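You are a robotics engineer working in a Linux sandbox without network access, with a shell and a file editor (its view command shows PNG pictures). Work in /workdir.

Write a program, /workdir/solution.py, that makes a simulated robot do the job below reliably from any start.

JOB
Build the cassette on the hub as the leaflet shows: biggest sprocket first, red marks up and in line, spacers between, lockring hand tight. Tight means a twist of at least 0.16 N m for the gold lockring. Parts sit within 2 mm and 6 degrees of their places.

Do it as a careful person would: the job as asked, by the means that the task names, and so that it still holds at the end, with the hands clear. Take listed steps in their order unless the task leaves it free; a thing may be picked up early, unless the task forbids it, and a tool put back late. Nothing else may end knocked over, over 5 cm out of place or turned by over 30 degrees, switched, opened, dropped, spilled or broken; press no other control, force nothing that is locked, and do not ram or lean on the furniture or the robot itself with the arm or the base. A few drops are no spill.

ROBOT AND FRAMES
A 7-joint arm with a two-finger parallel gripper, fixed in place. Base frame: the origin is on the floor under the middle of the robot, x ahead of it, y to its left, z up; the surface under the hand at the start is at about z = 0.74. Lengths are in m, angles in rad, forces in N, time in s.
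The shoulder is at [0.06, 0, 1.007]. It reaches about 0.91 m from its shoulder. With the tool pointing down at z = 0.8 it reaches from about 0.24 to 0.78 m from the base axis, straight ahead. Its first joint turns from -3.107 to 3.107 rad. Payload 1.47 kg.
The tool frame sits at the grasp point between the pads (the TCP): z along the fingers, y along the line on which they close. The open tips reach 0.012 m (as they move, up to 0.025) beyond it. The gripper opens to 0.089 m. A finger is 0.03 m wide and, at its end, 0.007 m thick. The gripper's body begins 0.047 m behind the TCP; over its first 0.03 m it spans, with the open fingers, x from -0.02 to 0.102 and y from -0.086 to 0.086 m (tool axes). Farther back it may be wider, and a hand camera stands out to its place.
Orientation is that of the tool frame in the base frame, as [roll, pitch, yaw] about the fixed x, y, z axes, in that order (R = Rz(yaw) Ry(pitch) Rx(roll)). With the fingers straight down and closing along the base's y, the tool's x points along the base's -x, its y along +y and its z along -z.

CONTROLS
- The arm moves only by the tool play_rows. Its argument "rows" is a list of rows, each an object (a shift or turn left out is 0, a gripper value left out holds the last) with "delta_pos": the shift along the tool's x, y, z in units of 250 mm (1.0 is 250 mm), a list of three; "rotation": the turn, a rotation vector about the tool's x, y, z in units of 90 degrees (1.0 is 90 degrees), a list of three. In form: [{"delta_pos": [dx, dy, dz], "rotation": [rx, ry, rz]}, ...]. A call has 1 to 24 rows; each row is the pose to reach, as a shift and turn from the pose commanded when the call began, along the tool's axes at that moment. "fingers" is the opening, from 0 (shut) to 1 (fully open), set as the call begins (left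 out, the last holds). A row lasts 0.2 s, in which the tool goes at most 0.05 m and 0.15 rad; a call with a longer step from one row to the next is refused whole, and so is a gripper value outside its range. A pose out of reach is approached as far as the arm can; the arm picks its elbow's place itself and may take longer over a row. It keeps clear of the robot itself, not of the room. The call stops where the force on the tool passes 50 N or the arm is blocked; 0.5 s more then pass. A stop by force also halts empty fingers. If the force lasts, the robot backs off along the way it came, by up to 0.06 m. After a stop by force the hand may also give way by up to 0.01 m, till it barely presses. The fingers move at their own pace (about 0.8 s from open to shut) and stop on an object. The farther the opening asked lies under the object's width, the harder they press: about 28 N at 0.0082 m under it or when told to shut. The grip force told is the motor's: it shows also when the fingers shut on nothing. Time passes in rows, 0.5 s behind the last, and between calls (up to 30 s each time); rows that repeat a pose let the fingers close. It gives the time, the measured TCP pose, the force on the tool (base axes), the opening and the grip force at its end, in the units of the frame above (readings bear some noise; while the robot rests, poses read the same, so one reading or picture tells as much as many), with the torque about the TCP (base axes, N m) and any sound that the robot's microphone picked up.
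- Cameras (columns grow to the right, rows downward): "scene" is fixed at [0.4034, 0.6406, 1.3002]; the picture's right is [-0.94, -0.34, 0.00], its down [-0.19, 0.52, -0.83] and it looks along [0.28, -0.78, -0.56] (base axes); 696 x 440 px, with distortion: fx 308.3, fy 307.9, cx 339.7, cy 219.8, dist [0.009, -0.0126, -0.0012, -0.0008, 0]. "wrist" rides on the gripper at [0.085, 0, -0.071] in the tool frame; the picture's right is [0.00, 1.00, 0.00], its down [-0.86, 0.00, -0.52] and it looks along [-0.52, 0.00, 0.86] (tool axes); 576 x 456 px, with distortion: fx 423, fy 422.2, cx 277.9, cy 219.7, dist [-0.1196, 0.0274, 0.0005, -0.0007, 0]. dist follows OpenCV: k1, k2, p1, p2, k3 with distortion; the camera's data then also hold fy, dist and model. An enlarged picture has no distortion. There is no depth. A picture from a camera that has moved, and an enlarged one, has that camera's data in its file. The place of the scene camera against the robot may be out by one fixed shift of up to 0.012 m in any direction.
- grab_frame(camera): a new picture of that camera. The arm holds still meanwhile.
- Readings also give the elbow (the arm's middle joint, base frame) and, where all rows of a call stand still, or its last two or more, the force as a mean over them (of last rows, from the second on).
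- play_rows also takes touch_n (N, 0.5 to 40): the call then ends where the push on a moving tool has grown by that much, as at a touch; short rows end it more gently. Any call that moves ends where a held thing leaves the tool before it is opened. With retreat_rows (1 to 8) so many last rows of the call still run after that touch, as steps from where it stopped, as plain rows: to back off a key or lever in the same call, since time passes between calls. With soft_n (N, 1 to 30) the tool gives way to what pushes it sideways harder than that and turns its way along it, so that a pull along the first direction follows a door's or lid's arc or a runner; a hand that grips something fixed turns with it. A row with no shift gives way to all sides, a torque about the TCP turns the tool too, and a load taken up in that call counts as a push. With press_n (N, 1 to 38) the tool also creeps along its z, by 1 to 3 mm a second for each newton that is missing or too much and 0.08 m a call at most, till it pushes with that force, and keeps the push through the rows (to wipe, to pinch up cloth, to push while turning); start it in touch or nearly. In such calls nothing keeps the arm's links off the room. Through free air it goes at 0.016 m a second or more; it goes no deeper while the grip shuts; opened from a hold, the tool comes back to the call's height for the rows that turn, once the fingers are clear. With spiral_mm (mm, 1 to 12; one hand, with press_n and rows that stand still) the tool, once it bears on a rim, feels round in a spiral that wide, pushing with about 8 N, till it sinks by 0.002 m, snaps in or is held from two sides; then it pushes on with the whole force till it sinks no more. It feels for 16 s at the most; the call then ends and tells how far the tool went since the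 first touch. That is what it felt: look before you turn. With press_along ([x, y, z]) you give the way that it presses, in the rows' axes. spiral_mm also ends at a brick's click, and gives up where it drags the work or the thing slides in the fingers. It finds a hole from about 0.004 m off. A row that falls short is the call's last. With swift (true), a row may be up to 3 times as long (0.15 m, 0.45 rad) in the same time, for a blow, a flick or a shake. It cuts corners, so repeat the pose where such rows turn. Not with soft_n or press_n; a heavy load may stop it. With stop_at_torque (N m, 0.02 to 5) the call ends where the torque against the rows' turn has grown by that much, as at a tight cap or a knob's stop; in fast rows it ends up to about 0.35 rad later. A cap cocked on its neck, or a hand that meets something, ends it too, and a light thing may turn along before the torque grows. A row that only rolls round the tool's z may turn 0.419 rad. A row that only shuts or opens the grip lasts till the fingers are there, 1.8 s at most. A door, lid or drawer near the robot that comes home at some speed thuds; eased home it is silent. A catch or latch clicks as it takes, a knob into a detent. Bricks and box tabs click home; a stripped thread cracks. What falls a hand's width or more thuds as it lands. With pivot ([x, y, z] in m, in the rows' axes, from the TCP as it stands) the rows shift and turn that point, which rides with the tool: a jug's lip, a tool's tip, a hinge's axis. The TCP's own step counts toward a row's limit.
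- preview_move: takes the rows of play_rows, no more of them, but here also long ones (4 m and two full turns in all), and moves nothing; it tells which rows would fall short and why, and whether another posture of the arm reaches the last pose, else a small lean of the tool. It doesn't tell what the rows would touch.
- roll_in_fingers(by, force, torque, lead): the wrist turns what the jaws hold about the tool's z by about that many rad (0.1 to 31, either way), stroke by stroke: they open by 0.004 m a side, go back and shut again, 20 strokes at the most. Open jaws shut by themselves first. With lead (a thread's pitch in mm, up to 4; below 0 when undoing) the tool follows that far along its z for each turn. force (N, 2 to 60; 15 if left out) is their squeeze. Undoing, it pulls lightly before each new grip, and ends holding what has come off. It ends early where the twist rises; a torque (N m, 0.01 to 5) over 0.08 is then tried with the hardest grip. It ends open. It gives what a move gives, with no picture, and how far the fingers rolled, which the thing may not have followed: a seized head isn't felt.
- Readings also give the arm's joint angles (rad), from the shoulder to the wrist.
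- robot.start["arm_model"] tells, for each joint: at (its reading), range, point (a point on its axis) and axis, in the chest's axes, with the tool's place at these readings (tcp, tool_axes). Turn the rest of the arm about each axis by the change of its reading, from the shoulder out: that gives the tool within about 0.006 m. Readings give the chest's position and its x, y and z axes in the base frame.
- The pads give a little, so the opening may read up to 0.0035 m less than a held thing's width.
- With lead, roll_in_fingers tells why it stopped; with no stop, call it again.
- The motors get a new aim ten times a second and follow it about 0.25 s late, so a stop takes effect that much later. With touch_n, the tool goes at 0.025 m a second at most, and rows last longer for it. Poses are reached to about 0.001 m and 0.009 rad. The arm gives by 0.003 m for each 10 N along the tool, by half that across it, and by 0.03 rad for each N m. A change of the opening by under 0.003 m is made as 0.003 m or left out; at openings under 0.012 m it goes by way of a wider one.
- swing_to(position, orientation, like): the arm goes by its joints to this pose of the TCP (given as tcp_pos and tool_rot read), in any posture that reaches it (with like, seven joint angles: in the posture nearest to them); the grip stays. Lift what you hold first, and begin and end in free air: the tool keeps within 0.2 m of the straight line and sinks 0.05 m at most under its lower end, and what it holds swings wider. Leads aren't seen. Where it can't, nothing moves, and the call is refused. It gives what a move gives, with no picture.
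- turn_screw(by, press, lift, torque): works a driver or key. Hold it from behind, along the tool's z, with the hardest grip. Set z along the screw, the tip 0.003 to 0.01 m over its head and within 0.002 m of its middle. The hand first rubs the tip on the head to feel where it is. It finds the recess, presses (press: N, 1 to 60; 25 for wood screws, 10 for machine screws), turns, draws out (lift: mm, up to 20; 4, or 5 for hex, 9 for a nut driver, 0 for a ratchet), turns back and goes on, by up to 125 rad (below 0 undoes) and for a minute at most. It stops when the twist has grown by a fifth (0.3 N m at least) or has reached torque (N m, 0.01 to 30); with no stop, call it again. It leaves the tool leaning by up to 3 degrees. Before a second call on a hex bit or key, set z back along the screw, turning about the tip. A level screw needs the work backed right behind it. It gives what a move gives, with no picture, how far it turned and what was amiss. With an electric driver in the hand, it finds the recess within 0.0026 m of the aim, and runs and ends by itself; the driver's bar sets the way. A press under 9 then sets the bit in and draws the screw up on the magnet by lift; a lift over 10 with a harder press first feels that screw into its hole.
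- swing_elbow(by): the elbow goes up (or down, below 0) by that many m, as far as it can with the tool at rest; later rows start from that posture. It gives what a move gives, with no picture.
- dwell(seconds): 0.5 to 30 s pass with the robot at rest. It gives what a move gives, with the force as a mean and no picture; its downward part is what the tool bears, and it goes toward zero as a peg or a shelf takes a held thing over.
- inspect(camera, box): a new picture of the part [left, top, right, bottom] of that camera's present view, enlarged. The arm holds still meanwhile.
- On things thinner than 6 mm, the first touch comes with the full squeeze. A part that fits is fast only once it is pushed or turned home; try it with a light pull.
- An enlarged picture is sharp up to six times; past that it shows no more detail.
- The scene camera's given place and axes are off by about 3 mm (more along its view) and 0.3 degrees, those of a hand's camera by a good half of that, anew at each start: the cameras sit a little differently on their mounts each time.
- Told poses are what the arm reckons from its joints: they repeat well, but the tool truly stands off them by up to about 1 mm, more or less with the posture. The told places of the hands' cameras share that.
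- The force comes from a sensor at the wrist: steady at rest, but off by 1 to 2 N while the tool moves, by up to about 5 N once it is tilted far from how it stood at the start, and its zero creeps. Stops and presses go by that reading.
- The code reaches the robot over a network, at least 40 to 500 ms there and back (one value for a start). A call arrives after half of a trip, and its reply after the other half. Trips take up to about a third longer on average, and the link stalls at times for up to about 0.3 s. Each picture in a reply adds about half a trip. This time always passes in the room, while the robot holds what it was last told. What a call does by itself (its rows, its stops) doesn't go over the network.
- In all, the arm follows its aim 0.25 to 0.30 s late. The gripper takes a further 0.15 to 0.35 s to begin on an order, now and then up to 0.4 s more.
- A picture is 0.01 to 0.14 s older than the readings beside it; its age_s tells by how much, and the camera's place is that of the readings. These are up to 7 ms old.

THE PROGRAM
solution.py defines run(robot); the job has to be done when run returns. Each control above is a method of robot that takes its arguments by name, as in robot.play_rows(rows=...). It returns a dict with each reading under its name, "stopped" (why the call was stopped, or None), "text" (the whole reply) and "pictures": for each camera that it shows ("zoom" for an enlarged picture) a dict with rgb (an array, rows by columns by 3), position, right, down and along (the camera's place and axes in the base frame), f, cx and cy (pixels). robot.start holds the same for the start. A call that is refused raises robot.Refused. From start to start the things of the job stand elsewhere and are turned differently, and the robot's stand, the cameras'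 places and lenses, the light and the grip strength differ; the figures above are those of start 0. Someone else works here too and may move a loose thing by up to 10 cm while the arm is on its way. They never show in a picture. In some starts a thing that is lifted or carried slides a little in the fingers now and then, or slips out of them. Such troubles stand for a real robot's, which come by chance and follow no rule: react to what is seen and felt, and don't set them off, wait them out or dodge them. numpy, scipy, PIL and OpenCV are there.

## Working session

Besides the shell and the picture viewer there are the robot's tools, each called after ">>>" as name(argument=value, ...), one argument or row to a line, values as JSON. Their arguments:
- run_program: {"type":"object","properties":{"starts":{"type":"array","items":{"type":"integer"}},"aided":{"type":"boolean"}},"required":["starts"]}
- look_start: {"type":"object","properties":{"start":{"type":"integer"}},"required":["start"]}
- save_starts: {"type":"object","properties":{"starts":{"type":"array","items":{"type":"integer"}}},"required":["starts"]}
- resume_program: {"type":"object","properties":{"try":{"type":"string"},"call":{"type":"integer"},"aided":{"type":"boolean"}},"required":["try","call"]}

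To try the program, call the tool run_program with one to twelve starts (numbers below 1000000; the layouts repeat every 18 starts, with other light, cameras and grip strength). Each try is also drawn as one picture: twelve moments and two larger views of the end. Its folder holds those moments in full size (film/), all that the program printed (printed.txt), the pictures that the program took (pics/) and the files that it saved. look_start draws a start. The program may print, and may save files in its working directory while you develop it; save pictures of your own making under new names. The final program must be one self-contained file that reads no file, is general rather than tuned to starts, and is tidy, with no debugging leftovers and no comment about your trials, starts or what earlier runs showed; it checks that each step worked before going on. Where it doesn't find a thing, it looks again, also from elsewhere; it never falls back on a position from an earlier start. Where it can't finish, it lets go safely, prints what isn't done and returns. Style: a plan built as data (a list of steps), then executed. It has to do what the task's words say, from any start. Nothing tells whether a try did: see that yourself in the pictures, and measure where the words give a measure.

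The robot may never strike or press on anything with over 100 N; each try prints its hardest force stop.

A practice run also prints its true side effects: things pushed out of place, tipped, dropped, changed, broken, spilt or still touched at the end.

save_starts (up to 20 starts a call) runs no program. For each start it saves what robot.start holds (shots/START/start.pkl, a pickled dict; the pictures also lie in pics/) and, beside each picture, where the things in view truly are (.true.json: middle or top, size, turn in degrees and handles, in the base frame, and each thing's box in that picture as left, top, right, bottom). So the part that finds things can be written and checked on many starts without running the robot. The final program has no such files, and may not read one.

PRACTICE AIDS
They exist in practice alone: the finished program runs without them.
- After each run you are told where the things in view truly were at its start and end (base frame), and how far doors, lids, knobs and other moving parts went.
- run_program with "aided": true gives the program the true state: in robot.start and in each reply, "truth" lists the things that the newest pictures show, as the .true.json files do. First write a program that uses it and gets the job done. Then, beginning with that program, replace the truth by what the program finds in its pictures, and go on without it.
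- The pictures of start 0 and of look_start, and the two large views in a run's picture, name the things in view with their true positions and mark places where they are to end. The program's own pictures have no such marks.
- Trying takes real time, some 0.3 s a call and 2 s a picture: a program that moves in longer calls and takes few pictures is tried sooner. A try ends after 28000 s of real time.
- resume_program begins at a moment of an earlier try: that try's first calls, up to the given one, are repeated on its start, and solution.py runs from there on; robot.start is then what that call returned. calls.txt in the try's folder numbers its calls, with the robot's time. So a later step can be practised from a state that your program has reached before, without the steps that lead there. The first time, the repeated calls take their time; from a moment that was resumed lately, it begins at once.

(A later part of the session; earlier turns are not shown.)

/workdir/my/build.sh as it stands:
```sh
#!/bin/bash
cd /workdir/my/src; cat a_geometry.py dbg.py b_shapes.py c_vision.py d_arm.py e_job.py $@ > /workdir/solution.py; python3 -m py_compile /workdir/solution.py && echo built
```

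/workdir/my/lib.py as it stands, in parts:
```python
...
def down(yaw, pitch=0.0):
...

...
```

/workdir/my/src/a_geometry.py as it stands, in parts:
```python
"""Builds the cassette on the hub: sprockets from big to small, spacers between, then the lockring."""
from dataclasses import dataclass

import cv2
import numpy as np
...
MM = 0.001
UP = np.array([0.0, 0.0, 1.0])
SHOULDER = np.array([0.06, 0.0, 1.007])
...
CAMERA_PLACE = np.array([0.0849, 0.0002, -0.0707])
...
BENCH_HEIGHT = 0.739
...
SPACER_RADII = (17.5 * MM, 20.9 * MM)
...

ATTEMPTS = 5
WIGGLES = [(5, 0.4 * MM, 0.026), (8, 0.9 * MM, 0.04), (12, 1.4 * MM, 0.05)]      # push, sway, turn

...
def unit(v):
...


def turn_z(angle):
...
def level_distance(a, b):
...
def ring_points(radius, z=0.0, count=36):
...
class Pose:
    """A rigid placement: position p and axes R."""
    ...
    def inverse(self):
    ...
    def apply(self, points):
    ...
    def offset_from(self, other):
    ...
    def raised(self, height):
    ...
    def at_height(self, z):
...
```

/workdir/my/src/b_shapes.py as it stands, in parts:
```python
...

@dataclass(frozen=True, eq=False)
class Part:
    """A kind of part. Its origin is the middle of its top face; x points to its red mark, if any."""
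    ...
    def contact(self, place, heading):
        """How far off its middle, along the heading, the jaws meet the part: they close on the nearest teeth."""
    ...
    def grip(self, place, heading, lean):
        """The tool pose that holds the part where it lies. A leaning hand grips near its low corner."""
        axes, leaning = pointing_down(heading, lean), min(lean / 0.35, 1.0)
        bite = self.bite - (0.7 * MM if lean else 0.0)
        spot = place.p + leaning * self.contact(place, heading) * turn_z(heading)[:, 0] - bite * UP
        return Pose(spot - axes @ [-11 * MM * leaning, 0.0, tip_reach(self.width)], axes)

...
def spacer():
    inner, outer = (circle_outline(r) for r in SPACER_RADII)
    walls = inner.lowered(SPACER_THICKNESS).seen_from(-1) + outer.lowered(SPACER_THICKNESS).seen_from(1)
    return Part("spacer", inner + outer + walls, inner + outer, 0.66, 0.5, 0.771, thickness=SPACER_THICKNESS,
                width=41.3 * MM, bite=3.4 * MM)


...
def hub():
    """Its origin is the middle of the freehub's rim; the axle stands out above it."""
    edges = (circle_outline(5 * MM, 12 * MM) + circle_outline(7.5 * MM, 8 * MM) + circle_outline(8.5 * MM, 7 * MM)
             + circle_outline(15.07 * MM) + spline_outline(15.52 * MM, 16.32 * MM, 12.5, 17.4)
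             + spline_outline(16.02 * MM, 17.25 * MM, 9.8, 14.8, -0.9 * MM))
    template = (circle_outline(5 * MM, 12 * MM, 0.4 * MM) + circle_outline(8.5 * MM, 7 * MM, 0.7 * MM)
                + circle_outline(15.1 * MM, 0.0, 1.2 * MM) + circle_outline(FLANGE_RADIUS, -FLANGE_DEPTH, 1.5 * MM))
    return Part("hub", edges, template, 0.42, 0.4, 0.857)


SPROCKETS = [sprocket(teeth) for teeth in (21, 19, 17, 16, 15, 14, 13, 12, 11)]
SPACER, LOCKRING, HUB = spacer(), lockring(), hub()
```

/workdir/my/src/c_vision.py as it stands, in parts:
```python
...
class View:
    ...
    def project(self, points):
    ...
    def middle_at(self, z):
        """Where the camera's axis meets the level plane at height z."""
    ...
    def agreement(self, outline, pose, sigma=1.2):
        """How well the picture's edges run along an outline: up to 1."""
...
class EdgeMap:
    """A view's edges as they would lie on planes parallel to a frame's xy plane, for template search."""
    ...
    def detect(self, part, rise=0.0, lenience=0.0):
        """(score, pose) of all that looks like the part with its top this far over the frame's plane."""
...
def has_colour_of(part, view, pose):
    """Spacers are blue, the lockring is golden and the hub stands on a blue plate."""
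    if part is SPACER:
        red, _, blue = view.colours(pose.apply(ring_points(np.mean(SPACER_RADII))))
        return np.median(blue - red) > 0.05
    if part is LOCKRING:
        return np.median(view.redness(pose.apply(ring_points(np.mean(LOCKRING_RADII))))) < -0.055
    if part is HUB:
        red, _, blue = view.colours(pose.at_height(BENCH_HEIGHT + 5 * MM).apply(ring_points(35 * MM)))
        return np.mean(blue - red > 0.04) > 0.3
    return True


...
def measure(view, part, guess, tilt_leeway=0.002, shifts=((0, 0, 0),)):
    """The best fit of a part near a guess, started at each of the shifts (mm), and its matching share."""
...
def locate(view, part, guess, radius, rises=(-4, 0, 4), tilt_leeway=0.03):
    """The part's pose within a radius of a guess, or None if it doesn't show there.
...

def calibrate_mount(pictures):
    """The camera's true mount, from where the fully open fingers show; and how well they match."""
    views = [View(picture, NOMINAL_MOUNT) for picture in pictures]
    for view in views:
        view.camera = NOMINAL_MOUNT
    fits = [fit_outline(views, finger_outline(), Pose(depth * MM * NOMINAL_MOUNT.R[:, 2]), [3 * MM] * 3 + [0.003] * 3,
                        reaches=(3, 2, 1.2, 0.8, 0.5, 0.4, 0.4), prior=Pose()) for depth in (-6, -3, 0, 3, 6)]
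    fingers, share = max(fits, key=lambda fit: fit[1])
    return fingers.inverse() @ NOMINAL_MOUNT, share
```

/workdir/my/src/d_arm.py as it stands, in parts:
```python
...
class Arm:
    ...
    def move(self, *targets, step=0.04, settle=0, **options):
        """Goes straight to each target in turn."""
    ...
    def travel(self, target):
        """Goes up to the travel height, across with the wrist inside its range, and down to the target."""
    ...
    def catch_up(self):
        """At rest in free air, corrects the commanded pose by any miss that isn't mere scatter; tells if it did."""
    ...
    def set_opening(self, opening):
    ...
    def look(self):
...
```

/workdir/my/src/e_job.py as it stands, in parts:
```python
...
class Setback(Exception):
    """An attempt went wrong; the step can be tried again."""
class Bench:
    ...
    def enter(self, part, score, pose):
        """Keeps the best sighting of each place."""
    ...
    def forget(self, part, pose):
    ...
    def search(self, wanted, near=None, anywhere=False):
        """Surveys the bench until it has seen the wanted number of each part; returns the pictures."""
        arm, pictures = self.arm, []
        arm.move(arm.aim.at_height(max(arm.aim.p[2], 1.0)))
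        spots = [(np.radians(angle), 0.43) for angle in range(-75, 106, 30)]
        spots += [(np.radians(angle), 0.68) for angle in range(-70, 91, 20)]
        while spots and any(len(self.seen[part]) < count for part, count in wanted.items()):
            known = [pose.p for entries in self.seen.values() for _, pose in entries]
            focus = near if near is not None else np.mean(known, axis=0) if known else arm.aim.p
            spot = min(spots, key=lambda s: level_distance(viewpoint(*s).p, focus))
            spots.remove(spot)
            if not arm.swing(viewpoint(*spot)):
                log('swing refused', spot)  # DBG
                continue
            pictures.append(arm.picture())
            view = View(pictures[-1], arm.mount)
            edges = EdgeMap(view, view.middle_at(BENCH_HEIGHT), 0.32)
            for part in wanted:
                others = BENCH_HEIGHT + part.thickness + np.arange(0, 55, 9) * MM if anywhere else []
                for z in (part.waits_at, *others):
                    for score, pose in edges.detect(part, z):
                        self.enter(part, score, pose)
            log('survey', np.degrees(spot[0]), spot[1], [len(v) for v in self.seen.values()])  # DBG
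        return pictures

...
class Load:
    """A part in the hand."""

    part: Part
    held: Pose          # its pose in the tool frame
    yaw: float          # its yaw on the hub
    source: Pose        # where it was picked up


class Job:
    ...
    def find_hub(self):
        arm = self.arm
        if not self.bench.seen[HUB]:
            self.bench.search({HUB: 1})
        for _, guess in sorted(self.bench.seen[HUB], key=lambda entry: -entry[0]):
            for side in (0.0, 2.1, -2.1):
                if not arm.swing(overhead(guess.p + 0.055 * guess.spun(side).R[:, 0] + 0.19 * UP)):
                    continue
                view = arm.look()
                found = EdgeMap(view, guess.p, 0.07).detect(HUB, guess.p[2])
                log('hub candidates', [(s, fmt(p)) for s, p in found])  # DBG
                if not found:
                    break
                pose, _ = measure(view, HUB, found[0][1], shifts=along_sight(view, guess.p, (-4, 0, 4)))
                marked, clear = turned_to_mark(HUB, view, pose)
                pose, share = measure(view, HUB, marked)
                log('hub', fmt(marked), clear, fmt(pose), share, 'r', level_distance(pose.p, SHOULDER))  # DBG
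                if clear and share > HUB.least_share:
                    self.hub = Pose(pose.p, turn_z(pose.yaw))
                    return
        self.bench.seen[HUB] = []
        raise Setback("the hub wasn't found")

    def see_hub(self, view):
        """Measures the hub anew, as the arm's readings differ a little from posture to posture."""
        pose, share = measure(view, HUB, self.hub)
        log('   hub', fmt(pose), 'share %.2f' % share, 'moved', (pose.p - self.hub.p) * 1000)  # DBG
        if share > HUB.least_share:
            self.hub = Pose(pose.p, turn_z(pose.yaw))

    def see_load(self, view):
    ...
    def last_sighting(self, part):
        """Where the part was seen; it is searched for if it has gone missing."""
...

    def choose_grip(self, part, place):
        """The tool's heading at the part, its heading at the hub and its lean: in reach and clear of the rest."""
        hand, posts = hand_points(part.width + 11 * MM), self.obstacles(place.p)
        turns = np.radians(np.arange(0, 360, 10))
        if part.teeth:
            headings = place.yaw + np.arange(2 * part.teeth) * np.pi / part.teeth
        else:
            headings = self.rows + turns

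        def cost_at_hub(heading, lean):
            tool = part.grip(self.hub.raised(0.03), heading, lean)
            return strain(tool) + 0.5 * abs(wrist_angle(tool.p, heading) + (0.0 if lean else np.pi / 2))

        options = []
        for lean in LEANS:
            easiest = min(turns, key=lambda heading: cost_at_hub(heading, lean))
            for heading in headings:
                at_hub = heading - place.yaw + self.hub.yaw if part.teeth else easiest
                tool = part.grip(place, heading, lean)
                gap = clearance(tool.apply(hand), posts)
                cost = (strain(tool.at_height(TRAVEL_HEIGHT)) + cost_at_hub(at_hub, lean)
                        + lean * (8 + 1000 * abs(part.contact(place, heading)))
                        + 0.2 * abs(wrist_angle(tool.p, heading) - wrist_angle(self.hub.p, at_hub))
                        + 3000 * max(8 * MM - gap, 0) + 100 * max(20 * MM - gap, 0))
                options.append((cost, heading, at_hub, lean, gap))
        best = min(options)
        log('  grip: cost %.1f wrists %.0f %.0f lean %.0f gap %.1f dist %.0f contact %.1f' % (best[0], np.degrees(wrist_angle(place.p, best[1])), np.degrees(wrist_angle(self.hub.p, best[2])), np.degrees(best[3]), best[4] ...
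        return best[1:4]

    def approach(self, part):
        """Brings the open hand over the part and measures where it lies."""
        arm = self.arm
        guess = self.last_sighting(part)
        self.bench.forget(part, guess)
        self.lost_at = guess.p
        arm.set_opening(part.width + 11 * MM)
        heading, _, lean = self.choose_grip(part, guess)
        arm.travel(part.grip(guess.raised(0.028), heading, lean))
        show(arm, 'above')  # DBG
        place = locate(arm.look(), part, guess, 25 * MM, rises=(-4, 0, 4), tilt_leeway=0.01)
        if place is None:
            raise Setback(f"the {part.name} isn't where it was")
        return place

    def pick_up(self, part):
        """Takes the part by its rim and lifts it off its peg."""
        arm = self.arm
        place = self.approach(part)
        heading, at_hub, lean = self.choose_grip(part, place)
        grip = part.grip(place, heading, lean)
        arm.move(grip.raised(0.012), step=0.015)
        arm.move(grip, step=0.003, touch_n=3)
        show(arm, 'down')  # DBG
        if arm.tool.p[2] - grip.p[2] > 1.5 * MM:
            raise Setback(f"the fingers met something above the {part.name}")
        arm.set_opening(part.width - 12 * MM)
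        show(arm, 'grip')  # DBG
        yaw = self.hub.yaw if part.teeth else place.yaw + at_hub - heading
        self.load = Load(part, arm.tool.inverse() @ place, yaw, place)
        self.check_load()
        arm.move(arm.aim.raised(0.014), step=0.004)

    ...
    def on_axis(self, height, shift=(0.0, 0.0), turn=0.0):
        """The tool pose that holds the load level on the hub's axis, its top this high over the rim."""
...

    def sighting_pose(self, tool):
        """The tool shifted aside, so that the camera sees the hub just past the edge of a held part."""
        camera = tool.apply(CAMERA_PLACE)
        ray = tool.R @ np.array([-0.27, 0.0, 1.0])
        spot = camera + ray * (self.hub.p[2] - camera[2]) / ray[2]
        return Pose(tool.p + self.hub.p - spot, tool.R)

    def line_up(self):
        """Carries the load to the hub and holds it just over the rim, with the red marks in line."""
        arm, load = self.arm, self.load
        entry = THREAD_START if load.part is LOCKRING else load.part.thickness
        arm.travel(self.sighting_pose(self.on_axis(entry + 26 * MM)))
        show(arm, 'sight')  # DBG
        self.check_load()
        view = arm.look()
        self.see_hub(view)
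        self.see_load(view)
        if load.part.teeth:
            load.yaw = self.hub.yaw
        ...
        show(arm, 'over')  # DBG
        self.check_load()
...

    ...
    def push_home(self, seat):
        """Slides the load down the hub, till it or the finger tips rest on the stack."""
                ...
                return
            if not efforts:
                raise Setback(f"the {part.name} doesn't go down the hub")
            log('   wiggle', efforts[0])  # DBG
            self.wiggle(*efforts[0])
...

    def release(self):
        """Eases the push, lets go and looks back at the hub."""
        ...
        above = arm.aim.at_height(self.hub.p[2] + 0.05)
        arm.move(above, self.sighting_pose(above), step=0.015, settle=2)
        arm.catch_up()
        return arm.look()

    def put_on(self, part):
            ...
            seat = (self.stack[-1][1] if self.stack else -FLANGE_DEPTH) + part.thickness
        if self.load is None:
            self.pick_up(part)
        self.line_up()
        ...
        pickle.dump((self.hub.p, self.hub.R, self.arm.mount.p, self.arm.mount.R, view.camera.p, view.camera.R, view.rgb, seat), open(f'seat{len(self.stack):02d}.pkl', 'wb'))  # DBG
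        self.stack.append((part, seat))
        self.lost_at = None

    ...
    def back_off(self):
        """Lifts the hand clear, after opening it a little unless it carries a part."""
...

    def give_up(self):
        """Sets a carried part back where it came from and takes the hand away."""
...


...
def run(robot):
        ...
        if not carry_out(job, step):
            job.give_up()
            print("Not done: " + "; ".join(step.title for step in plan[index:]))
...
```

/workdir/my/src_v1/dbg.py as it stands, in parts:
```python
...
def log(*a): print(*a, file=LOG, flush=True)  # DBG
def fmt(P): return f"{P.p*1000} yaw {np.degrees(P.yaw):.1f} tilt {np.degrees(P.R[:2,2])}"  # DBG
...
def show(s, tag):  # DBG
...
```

View /tmp/v.png

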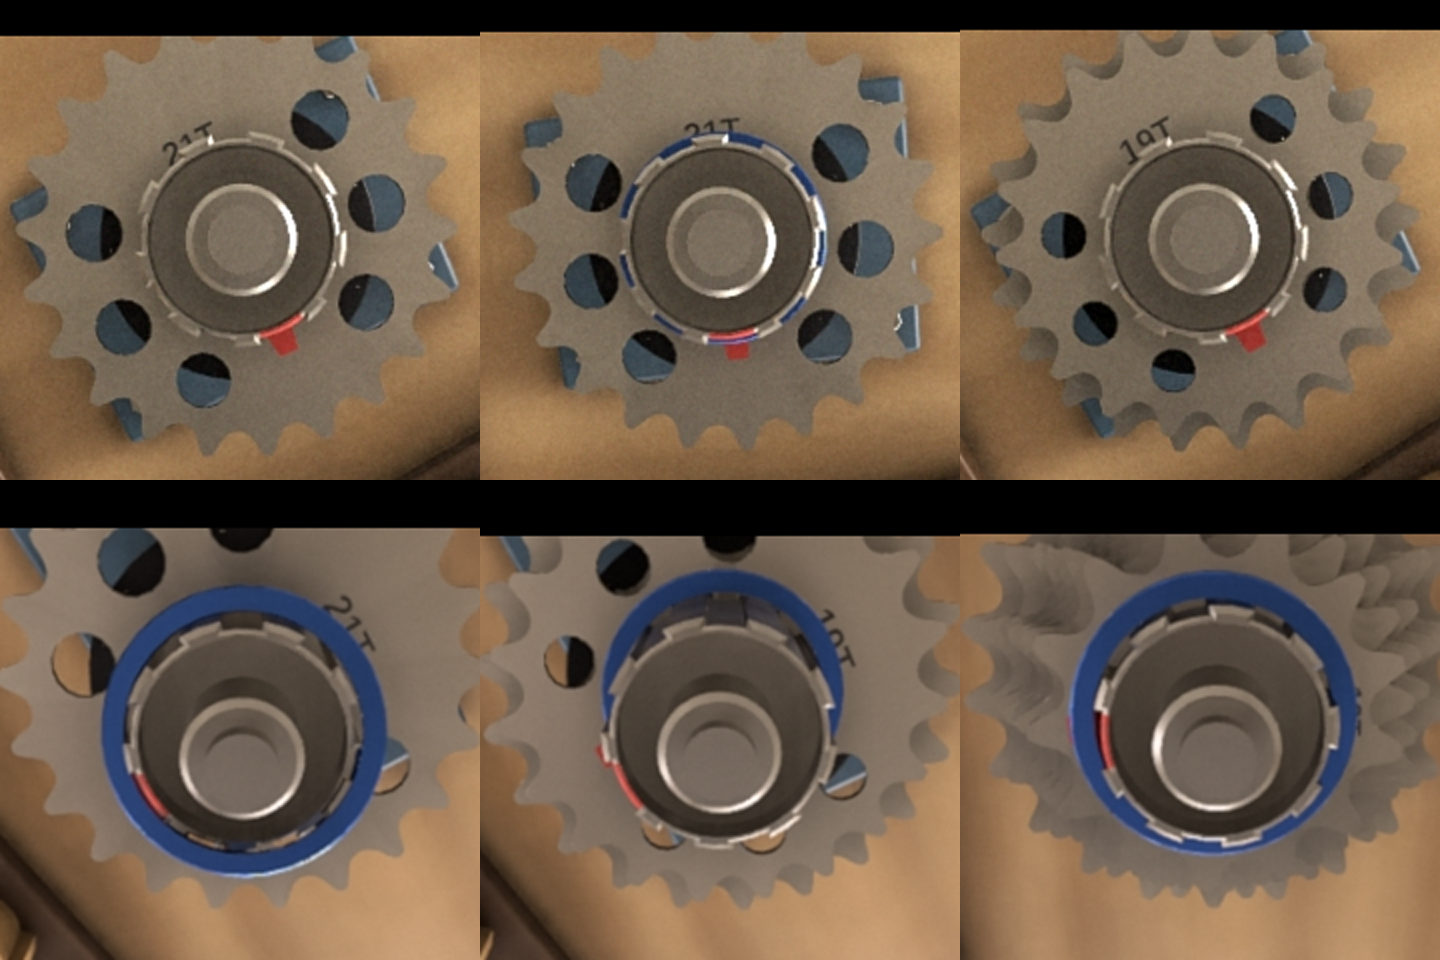

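```bash
cd /workdir/my/src; python3 - <<'EOF'
import re
def sub(f,a,b,cnt=1):
    s=open(f).read()
    assert s.count(a)>=1,(f,a)
    assert cnt!=1 or s.count(a)==1,(f,a,s.count(a))
    open(f,'w').write(s.replace(a,b))
sub('a_geometry.py','ATTEMPTS = 5\nWIGGLES = [(5, 0.4 * MM, 0.026), (8, 0.9 * MM, 0.04), (12, 1.4 * MM, 0.05)]','ATTEMPTS = 6\nWIGGLES = [(5, 0.4 * MM, 0.026), (7, 0.9 * MM, 0.04), (8, 1.4 * MM, 0.05)]')
sub('a_geometry.py','from dataclasses import dataclass\n','from dataclasses import dataclass\nfrom itertools import product\n')
sub('b_shapes.py','''        bite = self.bite - (0.7 * MM if lean else 0.0)
        spot = place.p + leaning * self.contact(place, heading) * turn_z(heading)[:, 0] - bite * UP
''','''        spot = place.p + leaning * self.contact(place, heading) * turn_z(heading)[:, 0] - self.bite * UP
''')
sub('b_shapes.py','width=41.3 * MM, bite=3.4 * MM','width=41.3 * MM, bite=3.7 * MM')
sub('c_vision.py','''def calibrate_mount(''','''def measure_hub(view, guess):
    """The hub's upright pose within a few millimetres of a guess, or None if it doesn't show there."""
    pose, share = measure(view, HUB, guess)
    if share < HUB.least_share + 0.12:
        pose, share = measure(view, HUB, guess, shifts=list(product((-1.5, 0, 1.5), (-1.5, 0, 1.5), (-2, 0, 2))))
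    log('   hub', fmt(pose), 'share %.2f' % share, 'moved', (pose.p - guess.p) * 1000)  # DBG
    return Pose(pose.p, turn_z(pose.yaw)) if share > HUB.least_share else None


def measure_on_hub(view, part, hub, seat):
    """A sprocket's best fit on the hub's axis, from its seat upward, and its matching share."""
    places = [hub.raised(height) for height in np.arange(seat - 2 * MM, 8 * MM, 0.5 * MM)]
    guess = max(places, key=lambda place: view.agreement(part.template, place))
    return measure(view, part, guess, shifts=[(0, 0, rise) for rise in (-1, 0, 1)])


def spacer_shows(view, hub, seat):
    """Whether a blue ring lies round the hub on the camera's side, anywhere from its seat upward."""
    ring = ring_points(np.mean(SPACER_RADII))
    near = ring[unit(ring)[:, :2] @ unit((view.camera.p - hub.p)[:2]) > 0.5]
    colours = [view.colours(near + hub.raised(height).p) for height in np.arange(seat, 0.0, 1 * MM)]
    log('   blue', np.array([np.mean(blue - red > 0.05) for red, _, blue in colours])[::3])  # DBG
    return any(np.mean(blue - red > 0.05) > 0.6 for red, _, blue in colours)


def calibrate_mount(''')
sub('b_shapes.py','return Part("hub", edges, template, 0.42, 0.4, 0.857)','return Part("hub", edges, template, 0.42, 0.5, 0.857)')

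f='e_job.py'
sub(f,'''            edges = EdgeMap(view, view.middle_at(BENCH_HEIGHT), 0.32)
            for part in wanted:
                others = BENCH_HEIGHT + part.thickness + np.arange(0, 55, 9) * MM if anywhere else []
                for z in (part.waits_at, *others):
                    for score, pose in edges.detect(part, z):
                        self.enter(part, score, pose)
''','''            edges = EdgeMap(view, Pose(view.middle_at(BENCH_HEIGHT)).at_height(0.0), 0.32)
            for part in wanted:
                others = np.arange(BENCH_HEIGHT + part.thickness, 0.87, 9 * MM) if anywhere else []
                found = [entry for z in (part.waits_at, *others) for entry in edges.detect(part, z)]
                for score, pose in found:
                    sight = view.project(pose.p)
                    if all(score >= rival or np.linalg.norm(view.project(other.p) - sight) > 12 for rival, other in found):
                        self.enter(part, score, pose)
''')
sub(f,'''                found = EdgeMap(view, guess.p, 0.07).detect(HUB, guess.p[2])
''','''                found = EdgeMap(view, Pose(guess.p), 0.07).detect(HUB)
''')
sub(f,'''                pose, share = measure(view, HUB, marked)
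                log('hub', fmt(marked), clear, fmt(pose), share, 'r', level_distance(pose.p, SHOULDER))  # DBG
                if clear and share > HUB.least_share:
                    self.hub = Pose(pose.p, turn_z(pose.yaw))
                    return
''','''                pose = measure_hub(view, marked)
                log('hub', fmt(marked), clear, 'r', level_distance(marked.p, SHOULDER))  # DBG
                if clear and pose is not None:
                    self.hub = pose
                    return
''')
sub(f,'''        pose, share = measure(view, HUB, self.hub)
        log('   hub', fmt(pose), 'share %.2f' % share, 'moved', (pose.p - self.hub.p) * 1000)  # DBG
        if share > HUB.least_share:
            self.hub = Pose(pose.p, turn_z(pose.yaw))
''','''        pose = measure_hub(view, self.hub)
        if pose is None:
            self.back_off()
            self.find_hub()
            raise Setback("the hub had to be found again")
        self.hub = pose
''')
sub(f,'''    source: Pose        # where it was picked up
''','''    source: Pose        # where it was picked up
    tries: int = 0
''')
sub(f,'''        guess = self.last_sighting(part)
        self.bench.forget(part, guess)
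        self.lost_at = guess.p
        arm.set_opening(part.width + 11 * MM)
        heading, _, lean = self.choose_grip(part, guess)
        arm.travel(part.grip(guess.raised(0.028), heading, lean))
        show(arm, 'above')  # DBG
        place = locate(arm.look(), part, guess, 25 * MM, rises=(-4, 0, 4), tilt_leeway=0.01)
        if place is None:
            raise Setback(f"the {part.name} isn't where it was")
        return place
''','''        guess = self.last_sighting(part)
        self.bench.forget(part, guess)
        self.lost_at = guess.p
        arm.set_opening(part.width + 11 * MM)
        heading, _, lean = self.choose_grip(part, guess)
        arm.travel(part.grip(guess.at_height(max(guess.p[2], SPROCKETS[0].waits_at) + 0.028), heading, lean))
        show(arm, 'above')  # DBG
        view = arm.look()
        place = (locate(view, part, guess, 25 * MM, tilt_leeway=0.01)
                 or locate(view, part, guess, 45 * MM, rises=range(-32, 33, 8), tilt_leeway=0.01))
        if place is None:
            raise Setback(f"the {part.name} isn't where it was")
        return place
''')
sub(f,'''        arm.move(grip.raised(0.012), step=0.015)
''','''        arm.move(grip.at_height(arm.aim.p[2]), grip.raised(0.012), step=0.015)
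''')
sub(f,'''            options = []
''','''''',cnt=0) if False else None
sub(f,'''                        + 3000 * max(8 * MM - gap, 0) + 100 * max(20 * MM - gap, 0))
''','''                        + 3000 * max(8 * MM - gap, 0) + 100 * max(20 * MM - gap, 0))
                if present is not None:
                    cost += 3 * np.linalg.norm(tool.offset_from(present)[3:])
''')
sub(f,'''    def choose_grip(self, part, place):
        """The tool's heading at the part, its heading at the hub and its lean: in reach and clear of the rest."""
''','''    def choose_grip(self, part, place, present=None):
        """The tool's heading at the part, its heading at the hub and its lean.

        They are in reach, clear of the rest and, if the tool's present pose is given, near to that.
        """
''')
sub(f,'heading, at_hub, lean = self.choose_grip(part, place)','heading, at_hub, lean = self.choose_grip(part, place, arm.aim)')
sub(f,'''    def sighting_pose(self, tool):
        """The tool shifted aside, so that the camera sees the hub just past the edge of a held part."""
        camera = tool.apply(CAMERA_PLACE)
        ray = tool.R @ np.array([-0.27, 0.0, 1.0])
        spot''','''    def sighting_pose(self, tool, ray):
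        """The tool shifted aside, so that the camera sees the hub along this ray."""
        camera = tool.apply(CAMERA_PLACE)
        spot''')
sub(f,'''        arm.travel(self.sighting_pose(self.on_axis(entry + 26 * MM)))
''','''        above = self.on_axis(entry + 26 * MM)
        arm.travel(self.sighting_pose(above, above.R @ PAST_THE_LOAD))
''')
sub('a_geometry.py','''
BENCH_HEIGHT''','''PAST_THE_LOAD = np.array([-0.27, 0.0, 1.0])     # a line of sight, in the tool's axes, that no held part blocks

BENCH_HEIGHT''')
sub(f,'''            if not efforts:
                raise Setback(f"the {part.name} doesn't go down the hub")
''','''            if part is SPACER and before < 0.0 and len(efforts) < len(WIGGLES):
                return
            if not efforts:
                raise Setback(f"the {part.name} doesn't go down the hub")
''')
sub(f,'''        arm.move(above, self.sighting_pose(above), step=0.015, settle=2)
        arm.catch_up()
        return arm.look()
''','''        arm.move(above, self.sighting_pose(above, turn_z(above.heading) @ [0.3, 0.0, -1.0]), step=0.015, settle=2)
        arm.catch_up()
        return arm.look()

    def check_seat(self, view, part, seat):
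        """Makes sure that the part sits on the hub. A spacer may still hang: the next sprocket takes it down."""
        hub = measure_hub(view, self.hub) or self.hub
        guess, highest = hub.raised(max(seat, 0.0)), seat + 1.3 * MM
        if part.teeth:
            guess, share = measure_on_hub(view, part, hub, seat)
            log('  seat: %.2f over, share %.2f' % ((guess.p[2] - hub.p[2] - seat) * 1000, share), guess.offset_from(hub)[[0, 1, 5]] * 1000)  # DBG
            if share > 0.45 and guess.p[2] - hub.p[2] < highest:
                return
        elif part is SPACER:
            highest = 0.3 * MM
        place = locate(view, part, guess, 12 * MM)
        if place is None:
            if part is SPACER and spacer_shows(view, hub, seat):
                return
            raise Setback(f"the {part.name} isn't on the hub")
        log('  lies at', (place.p - hub.p) * 1000, 'seat %.1f' % (seat * 1000))  # DBG
        if place.p[2] - hub.p[2] > highest or level_distance(place.p, hub.p) > 2 * MM:
            self.bench.enter(part, 1.0, place)
            self.lost_at = None
            raise Setback(f"the {part.name} is caught on the hub")
''')
s=open(f).read()
a=s.index("        if self.load is None:\n            self.pick_up(part)")
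b=s.index("        self.stack.append((part, seat))")
s=s[:a]+'''        if self.load is not None and self.load.tries > 1:
            self.put_back()
        if self.load is None:
            self.pick_up(part)
        self.load.tries += 1
        self.line_up()
        self.push_home(seat)
        view = self.release()
        pickle.dump((self.hub.p, self.hub.R, self.arm.mount.p, self.arm.mount.R, view.camera.p, view.camera.R, view.rgb, seat), open(f'seat{len(self.stack):02d}.pkl', 'wb'))  # DBG
        self.check_seat(view, part, seat)
'''+s[b:]
a=s.index("    def give_up(self):")
b=s.index("@dataclass\nclass Step")
s=s[:a]+'''    def put_back(self):
        """Sets a carried part down where it came from and lifts the hand clear."""
        arm, load = self.arm, self.load
        if load is not None:
            home = load.source @ load.held.inverse()
            arm.travel(home.raised(0.02))
            arm.move(home, step=0.003, touch_n=3)
            self.bench.enter(load.part, 1.0, load.source)
            self.load = self.lost_at = None
        self.back_off()


'''+s[b:]
s=s.replace("job.give_up()","job.put_back()")
open(f,'w').write(s)
EOF
../build.sh
```

```text
built
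```

>>> run_program(
  starts=[0,7],
)

```text
start 0: the program ran to its end; ended at 931 s after 433 calls; force stops 0; side effects: none; picture: runs/024_start0/film.png
truly, at the start (base frame, m): twenty-one tooth sprocket middle [0.326, 0.022, 0.777], turned -108.0 degrees; blue spacer middle [0.298, -0.326, 0.771], turned -85.0 degrees; nineteen tooth sprocket middle [0.32, -0.092, 0.777], turned -105.0 degrees; blue spacer middle [0.304, -0.389, 0.771], turned -85.0 degrees; seventeen tooth sprocket middle [0.316, -0.194, 0.777], turned -69.0 degrees; blue spacer middle [0.31, -0.453, 0.771], turned -85.0 degrees; sixteen tooth sprocket middle [0.438, 0.022, 0.777], turned -120.0 degrees; blue spacer middle [0.362, -0.32, 0.771], turned -85.0 degrees; fifteen tooth sprocket middle [0.426, -0.078, 0.777], turned -84.0 degrees; blue spacer middle [0.368, -0.383, 0.771], turned -85.0 degrees; fourteen tooth sprocket middle [0.418, -0.18, 0.777], turned -75.0 degrees; blue spacer middle [0.374, -0.447, 0.771], turned -85.0 degrees; thirteen tooth sprocket middle [0.532, 0.012, 0.777], turned -113.0 degrees; blue spacer middle [0.426, -0.314, 0.771], turned -85.0 degrees; twelve tooth sprocket middle [0.522, -0.084, 0.777], turned -122.0 degrees; blue spacer middle [0.432, -0.377, 0.771], turned -85.0 degrees
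truly, at the end (base frame, m): twenty-one tooth sprocket middle [0.552, -0.34, 0.825], turned -90.0 degrees; nineteen tooth sprocket middle [0.552, -0.34, 0.829], turned -91.0 degrees; seventeen tooth sprocket middle [0.552, -0.34, 0.833], turned -90.0 degrees; blue spacer middle [0.553, -0.341, 0.856], turned -80.0 degrees; sixteen tooth sprocket middle [0.552, -0.34, 0.837], turned -90.0 degrees; fifteen tooth sprocket middle [0.552, -0.34, 0.842], turned -90.0 degrees; fourteen tooth sprocket middle [0.552, -0.34, 0.846], turned -91.0 degrees; thirteen tooth sprocket middle [0.552, -0.34, 0.85], turned -90.0 degrees; twelve tooth sprocket middle [0.552, -0.34, 0.854], turned -90.0 degrees; eleven tooth sprocket middle [0.552, -0.34, 0.858], turned -90.0 degrees; gold lockring middle [0.552, -0.34, 0.862], turned 10.0 degrees; spacer board middle [0.368, -0.383, 0.757], turned -85.0 degrees; leaflet middle [0.77, -0.189, 0.873], turned -98.0 degrees; white parts box lid flap middle [0.432, -0.507, 0.741], turned to 0.0 degrees (shut 90.0, open 0.0); white parts box right lid wing middle [0.536, -0.589, 0.741], turned to 0.0 degrees (shut 90.0, open 0.0); chain carton middle [0.632, -0.593, 0.75], turned -87.0 degrees
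truly, parts that move: white parts box lid flap turns from 90 (shut) to 0 (open) degrees: 0 at the start, 0 to 0 on the way, 0 at the end; white parts box right lid wing turns from 90 (shut) to 0 (open) degrees: 0 at the start, 0 to 0 on the way, 0 at the end
Trying to put on spacer 2: the spacer doesn't go down the hub
The cassette is built and its lockring is tight.

start 7: the program ran to its end; ended at 579 s after 270 calls; force stops 0; side effects: none; picture: runs/024_start7/film.png
truly, at the start (base frame, m): twenty-one tooth sprocket middle [0.378, 0.313, 0.777], turned -62.0 degrees; blue spacer middle [0.584, 0.062, 0.771], turned -39.0 degrees; nineteen tooth sprocket middle [0.456, 0.23, 0.777], turned -59.0 degrees; blue spacer middle [0.633, 0.021, 0.771], turned -39.0 degrees; seventeen tooth sprocket middle [0.527, 0.156, 0.777], turned -23.0 degrees; blue spacer middle [0.683, -0.019, 0.771], turned -39.0 degrees; sixteen tooth sprocket middle [0.456, 0.394, 0.777], turned -74.0 degrees; blue spacer middle [0.624, 0.112, 0.771], turned -39.0 degrees; fifteen tooth sprocket middle [0.52, 0.316, 0.777], turned -38.0 degrees; blue spacer middle [0.674, 0.071, 0.771], turned -39.0 degrees; fourteen tooth sprocket middle [0.588, 0.24, 0.777], turned -29.0 degrees; blue spacer middle [0.723, 0.03, 0.771], turned -39.0 degrees; thirteen tooth sprocket middle [0.528, 0.455, 0.777], turned -67.0 degrees; blue spacer middle [0.665, 0.161, 0.771], turned -39.0 degrees; twelve tooth sprocket middle [0.59, 0.381, 0.777], turned -76.0 degrees; blue spacer middle [0.714, 0.121, 0.771], turned -39.0 degrees
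truly, at the end (base frame, m): twenty-one tooth sprocket middle [0.772, 0.221, 0.825], turned -44.0 degrees; blue spacer middle [0.546, 0.191, 0.751], turned -100.0 degrees; nineteen tooth sprocket middle [0.772, 0.221, 0.83], turned -46.0 degrees; blue spacer middle [0.636, 0.12, 0.785], turned -55.0 degrees; seventeen tooth sprocket middle [0.772, 0.221, 0.837], turned -46.0 degrees; blue spacer middle [0.68, 0.064, 0.775], turned -16.0 degrees; sixteen tooth sprocket middle [0.456, 0.394, 0.777], turned -74.0 degrees; blue spacer middle [0.507, 0.124, 0.751], turned -24.0 degrees; fifteen tooth sprocket middle [0.52, 0.316, 0.777], turned -38.0 degrees; blue spacer middle [0.773, 0.22, 0.839], turned -33.0 degrees; fourteen tooth sprocket middle [0.587, 0.24, 0.777], turned -29.0 degrees; blue spacer middle [0.678, 0.115, 0.781], turned 101.0 degrees; thirteen tooth sprocket middle [0.528, 0.455, 0.777], turned -67.0 degrees; blue spacer middle [0.772, 0.221, 0.832], turned -113.0 degrees; twelve tooth sprocket middle [0.59, 0.381, 0.777], turned -76.0 degrees; eleven tooth sprocket middle [0.651, 0.309, 0.777], turned -61.0 degrees
Trying to put on spacer 3: the spacer isn't in the hand
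Trying to put on spacer 3: the spacer is caught on the hub
Trying to put on spacer 3: the spacer isn't in the hand
Trying to put on spacer 3: the spacer isn't where it was
Trying to put on spacer 3: the spacer isn't where it was
Trying to put on spacer 3: the spacer isn't where it was
Not done: put on spacer 3; put on the 16-tooth sprocket; put on spacer 4; put on the 15-tooth sprocket; put on spacer 5; put on the 14-tooth sprocket; put on spacer 6; put on the 13-tooth sprocket; put on spacer 7; put on the 12-tooth sprocket; put on spacer 8; put on the 11-tooth sprocket; set the lockring on its thread; screw the lockring tight; take the hand away
```

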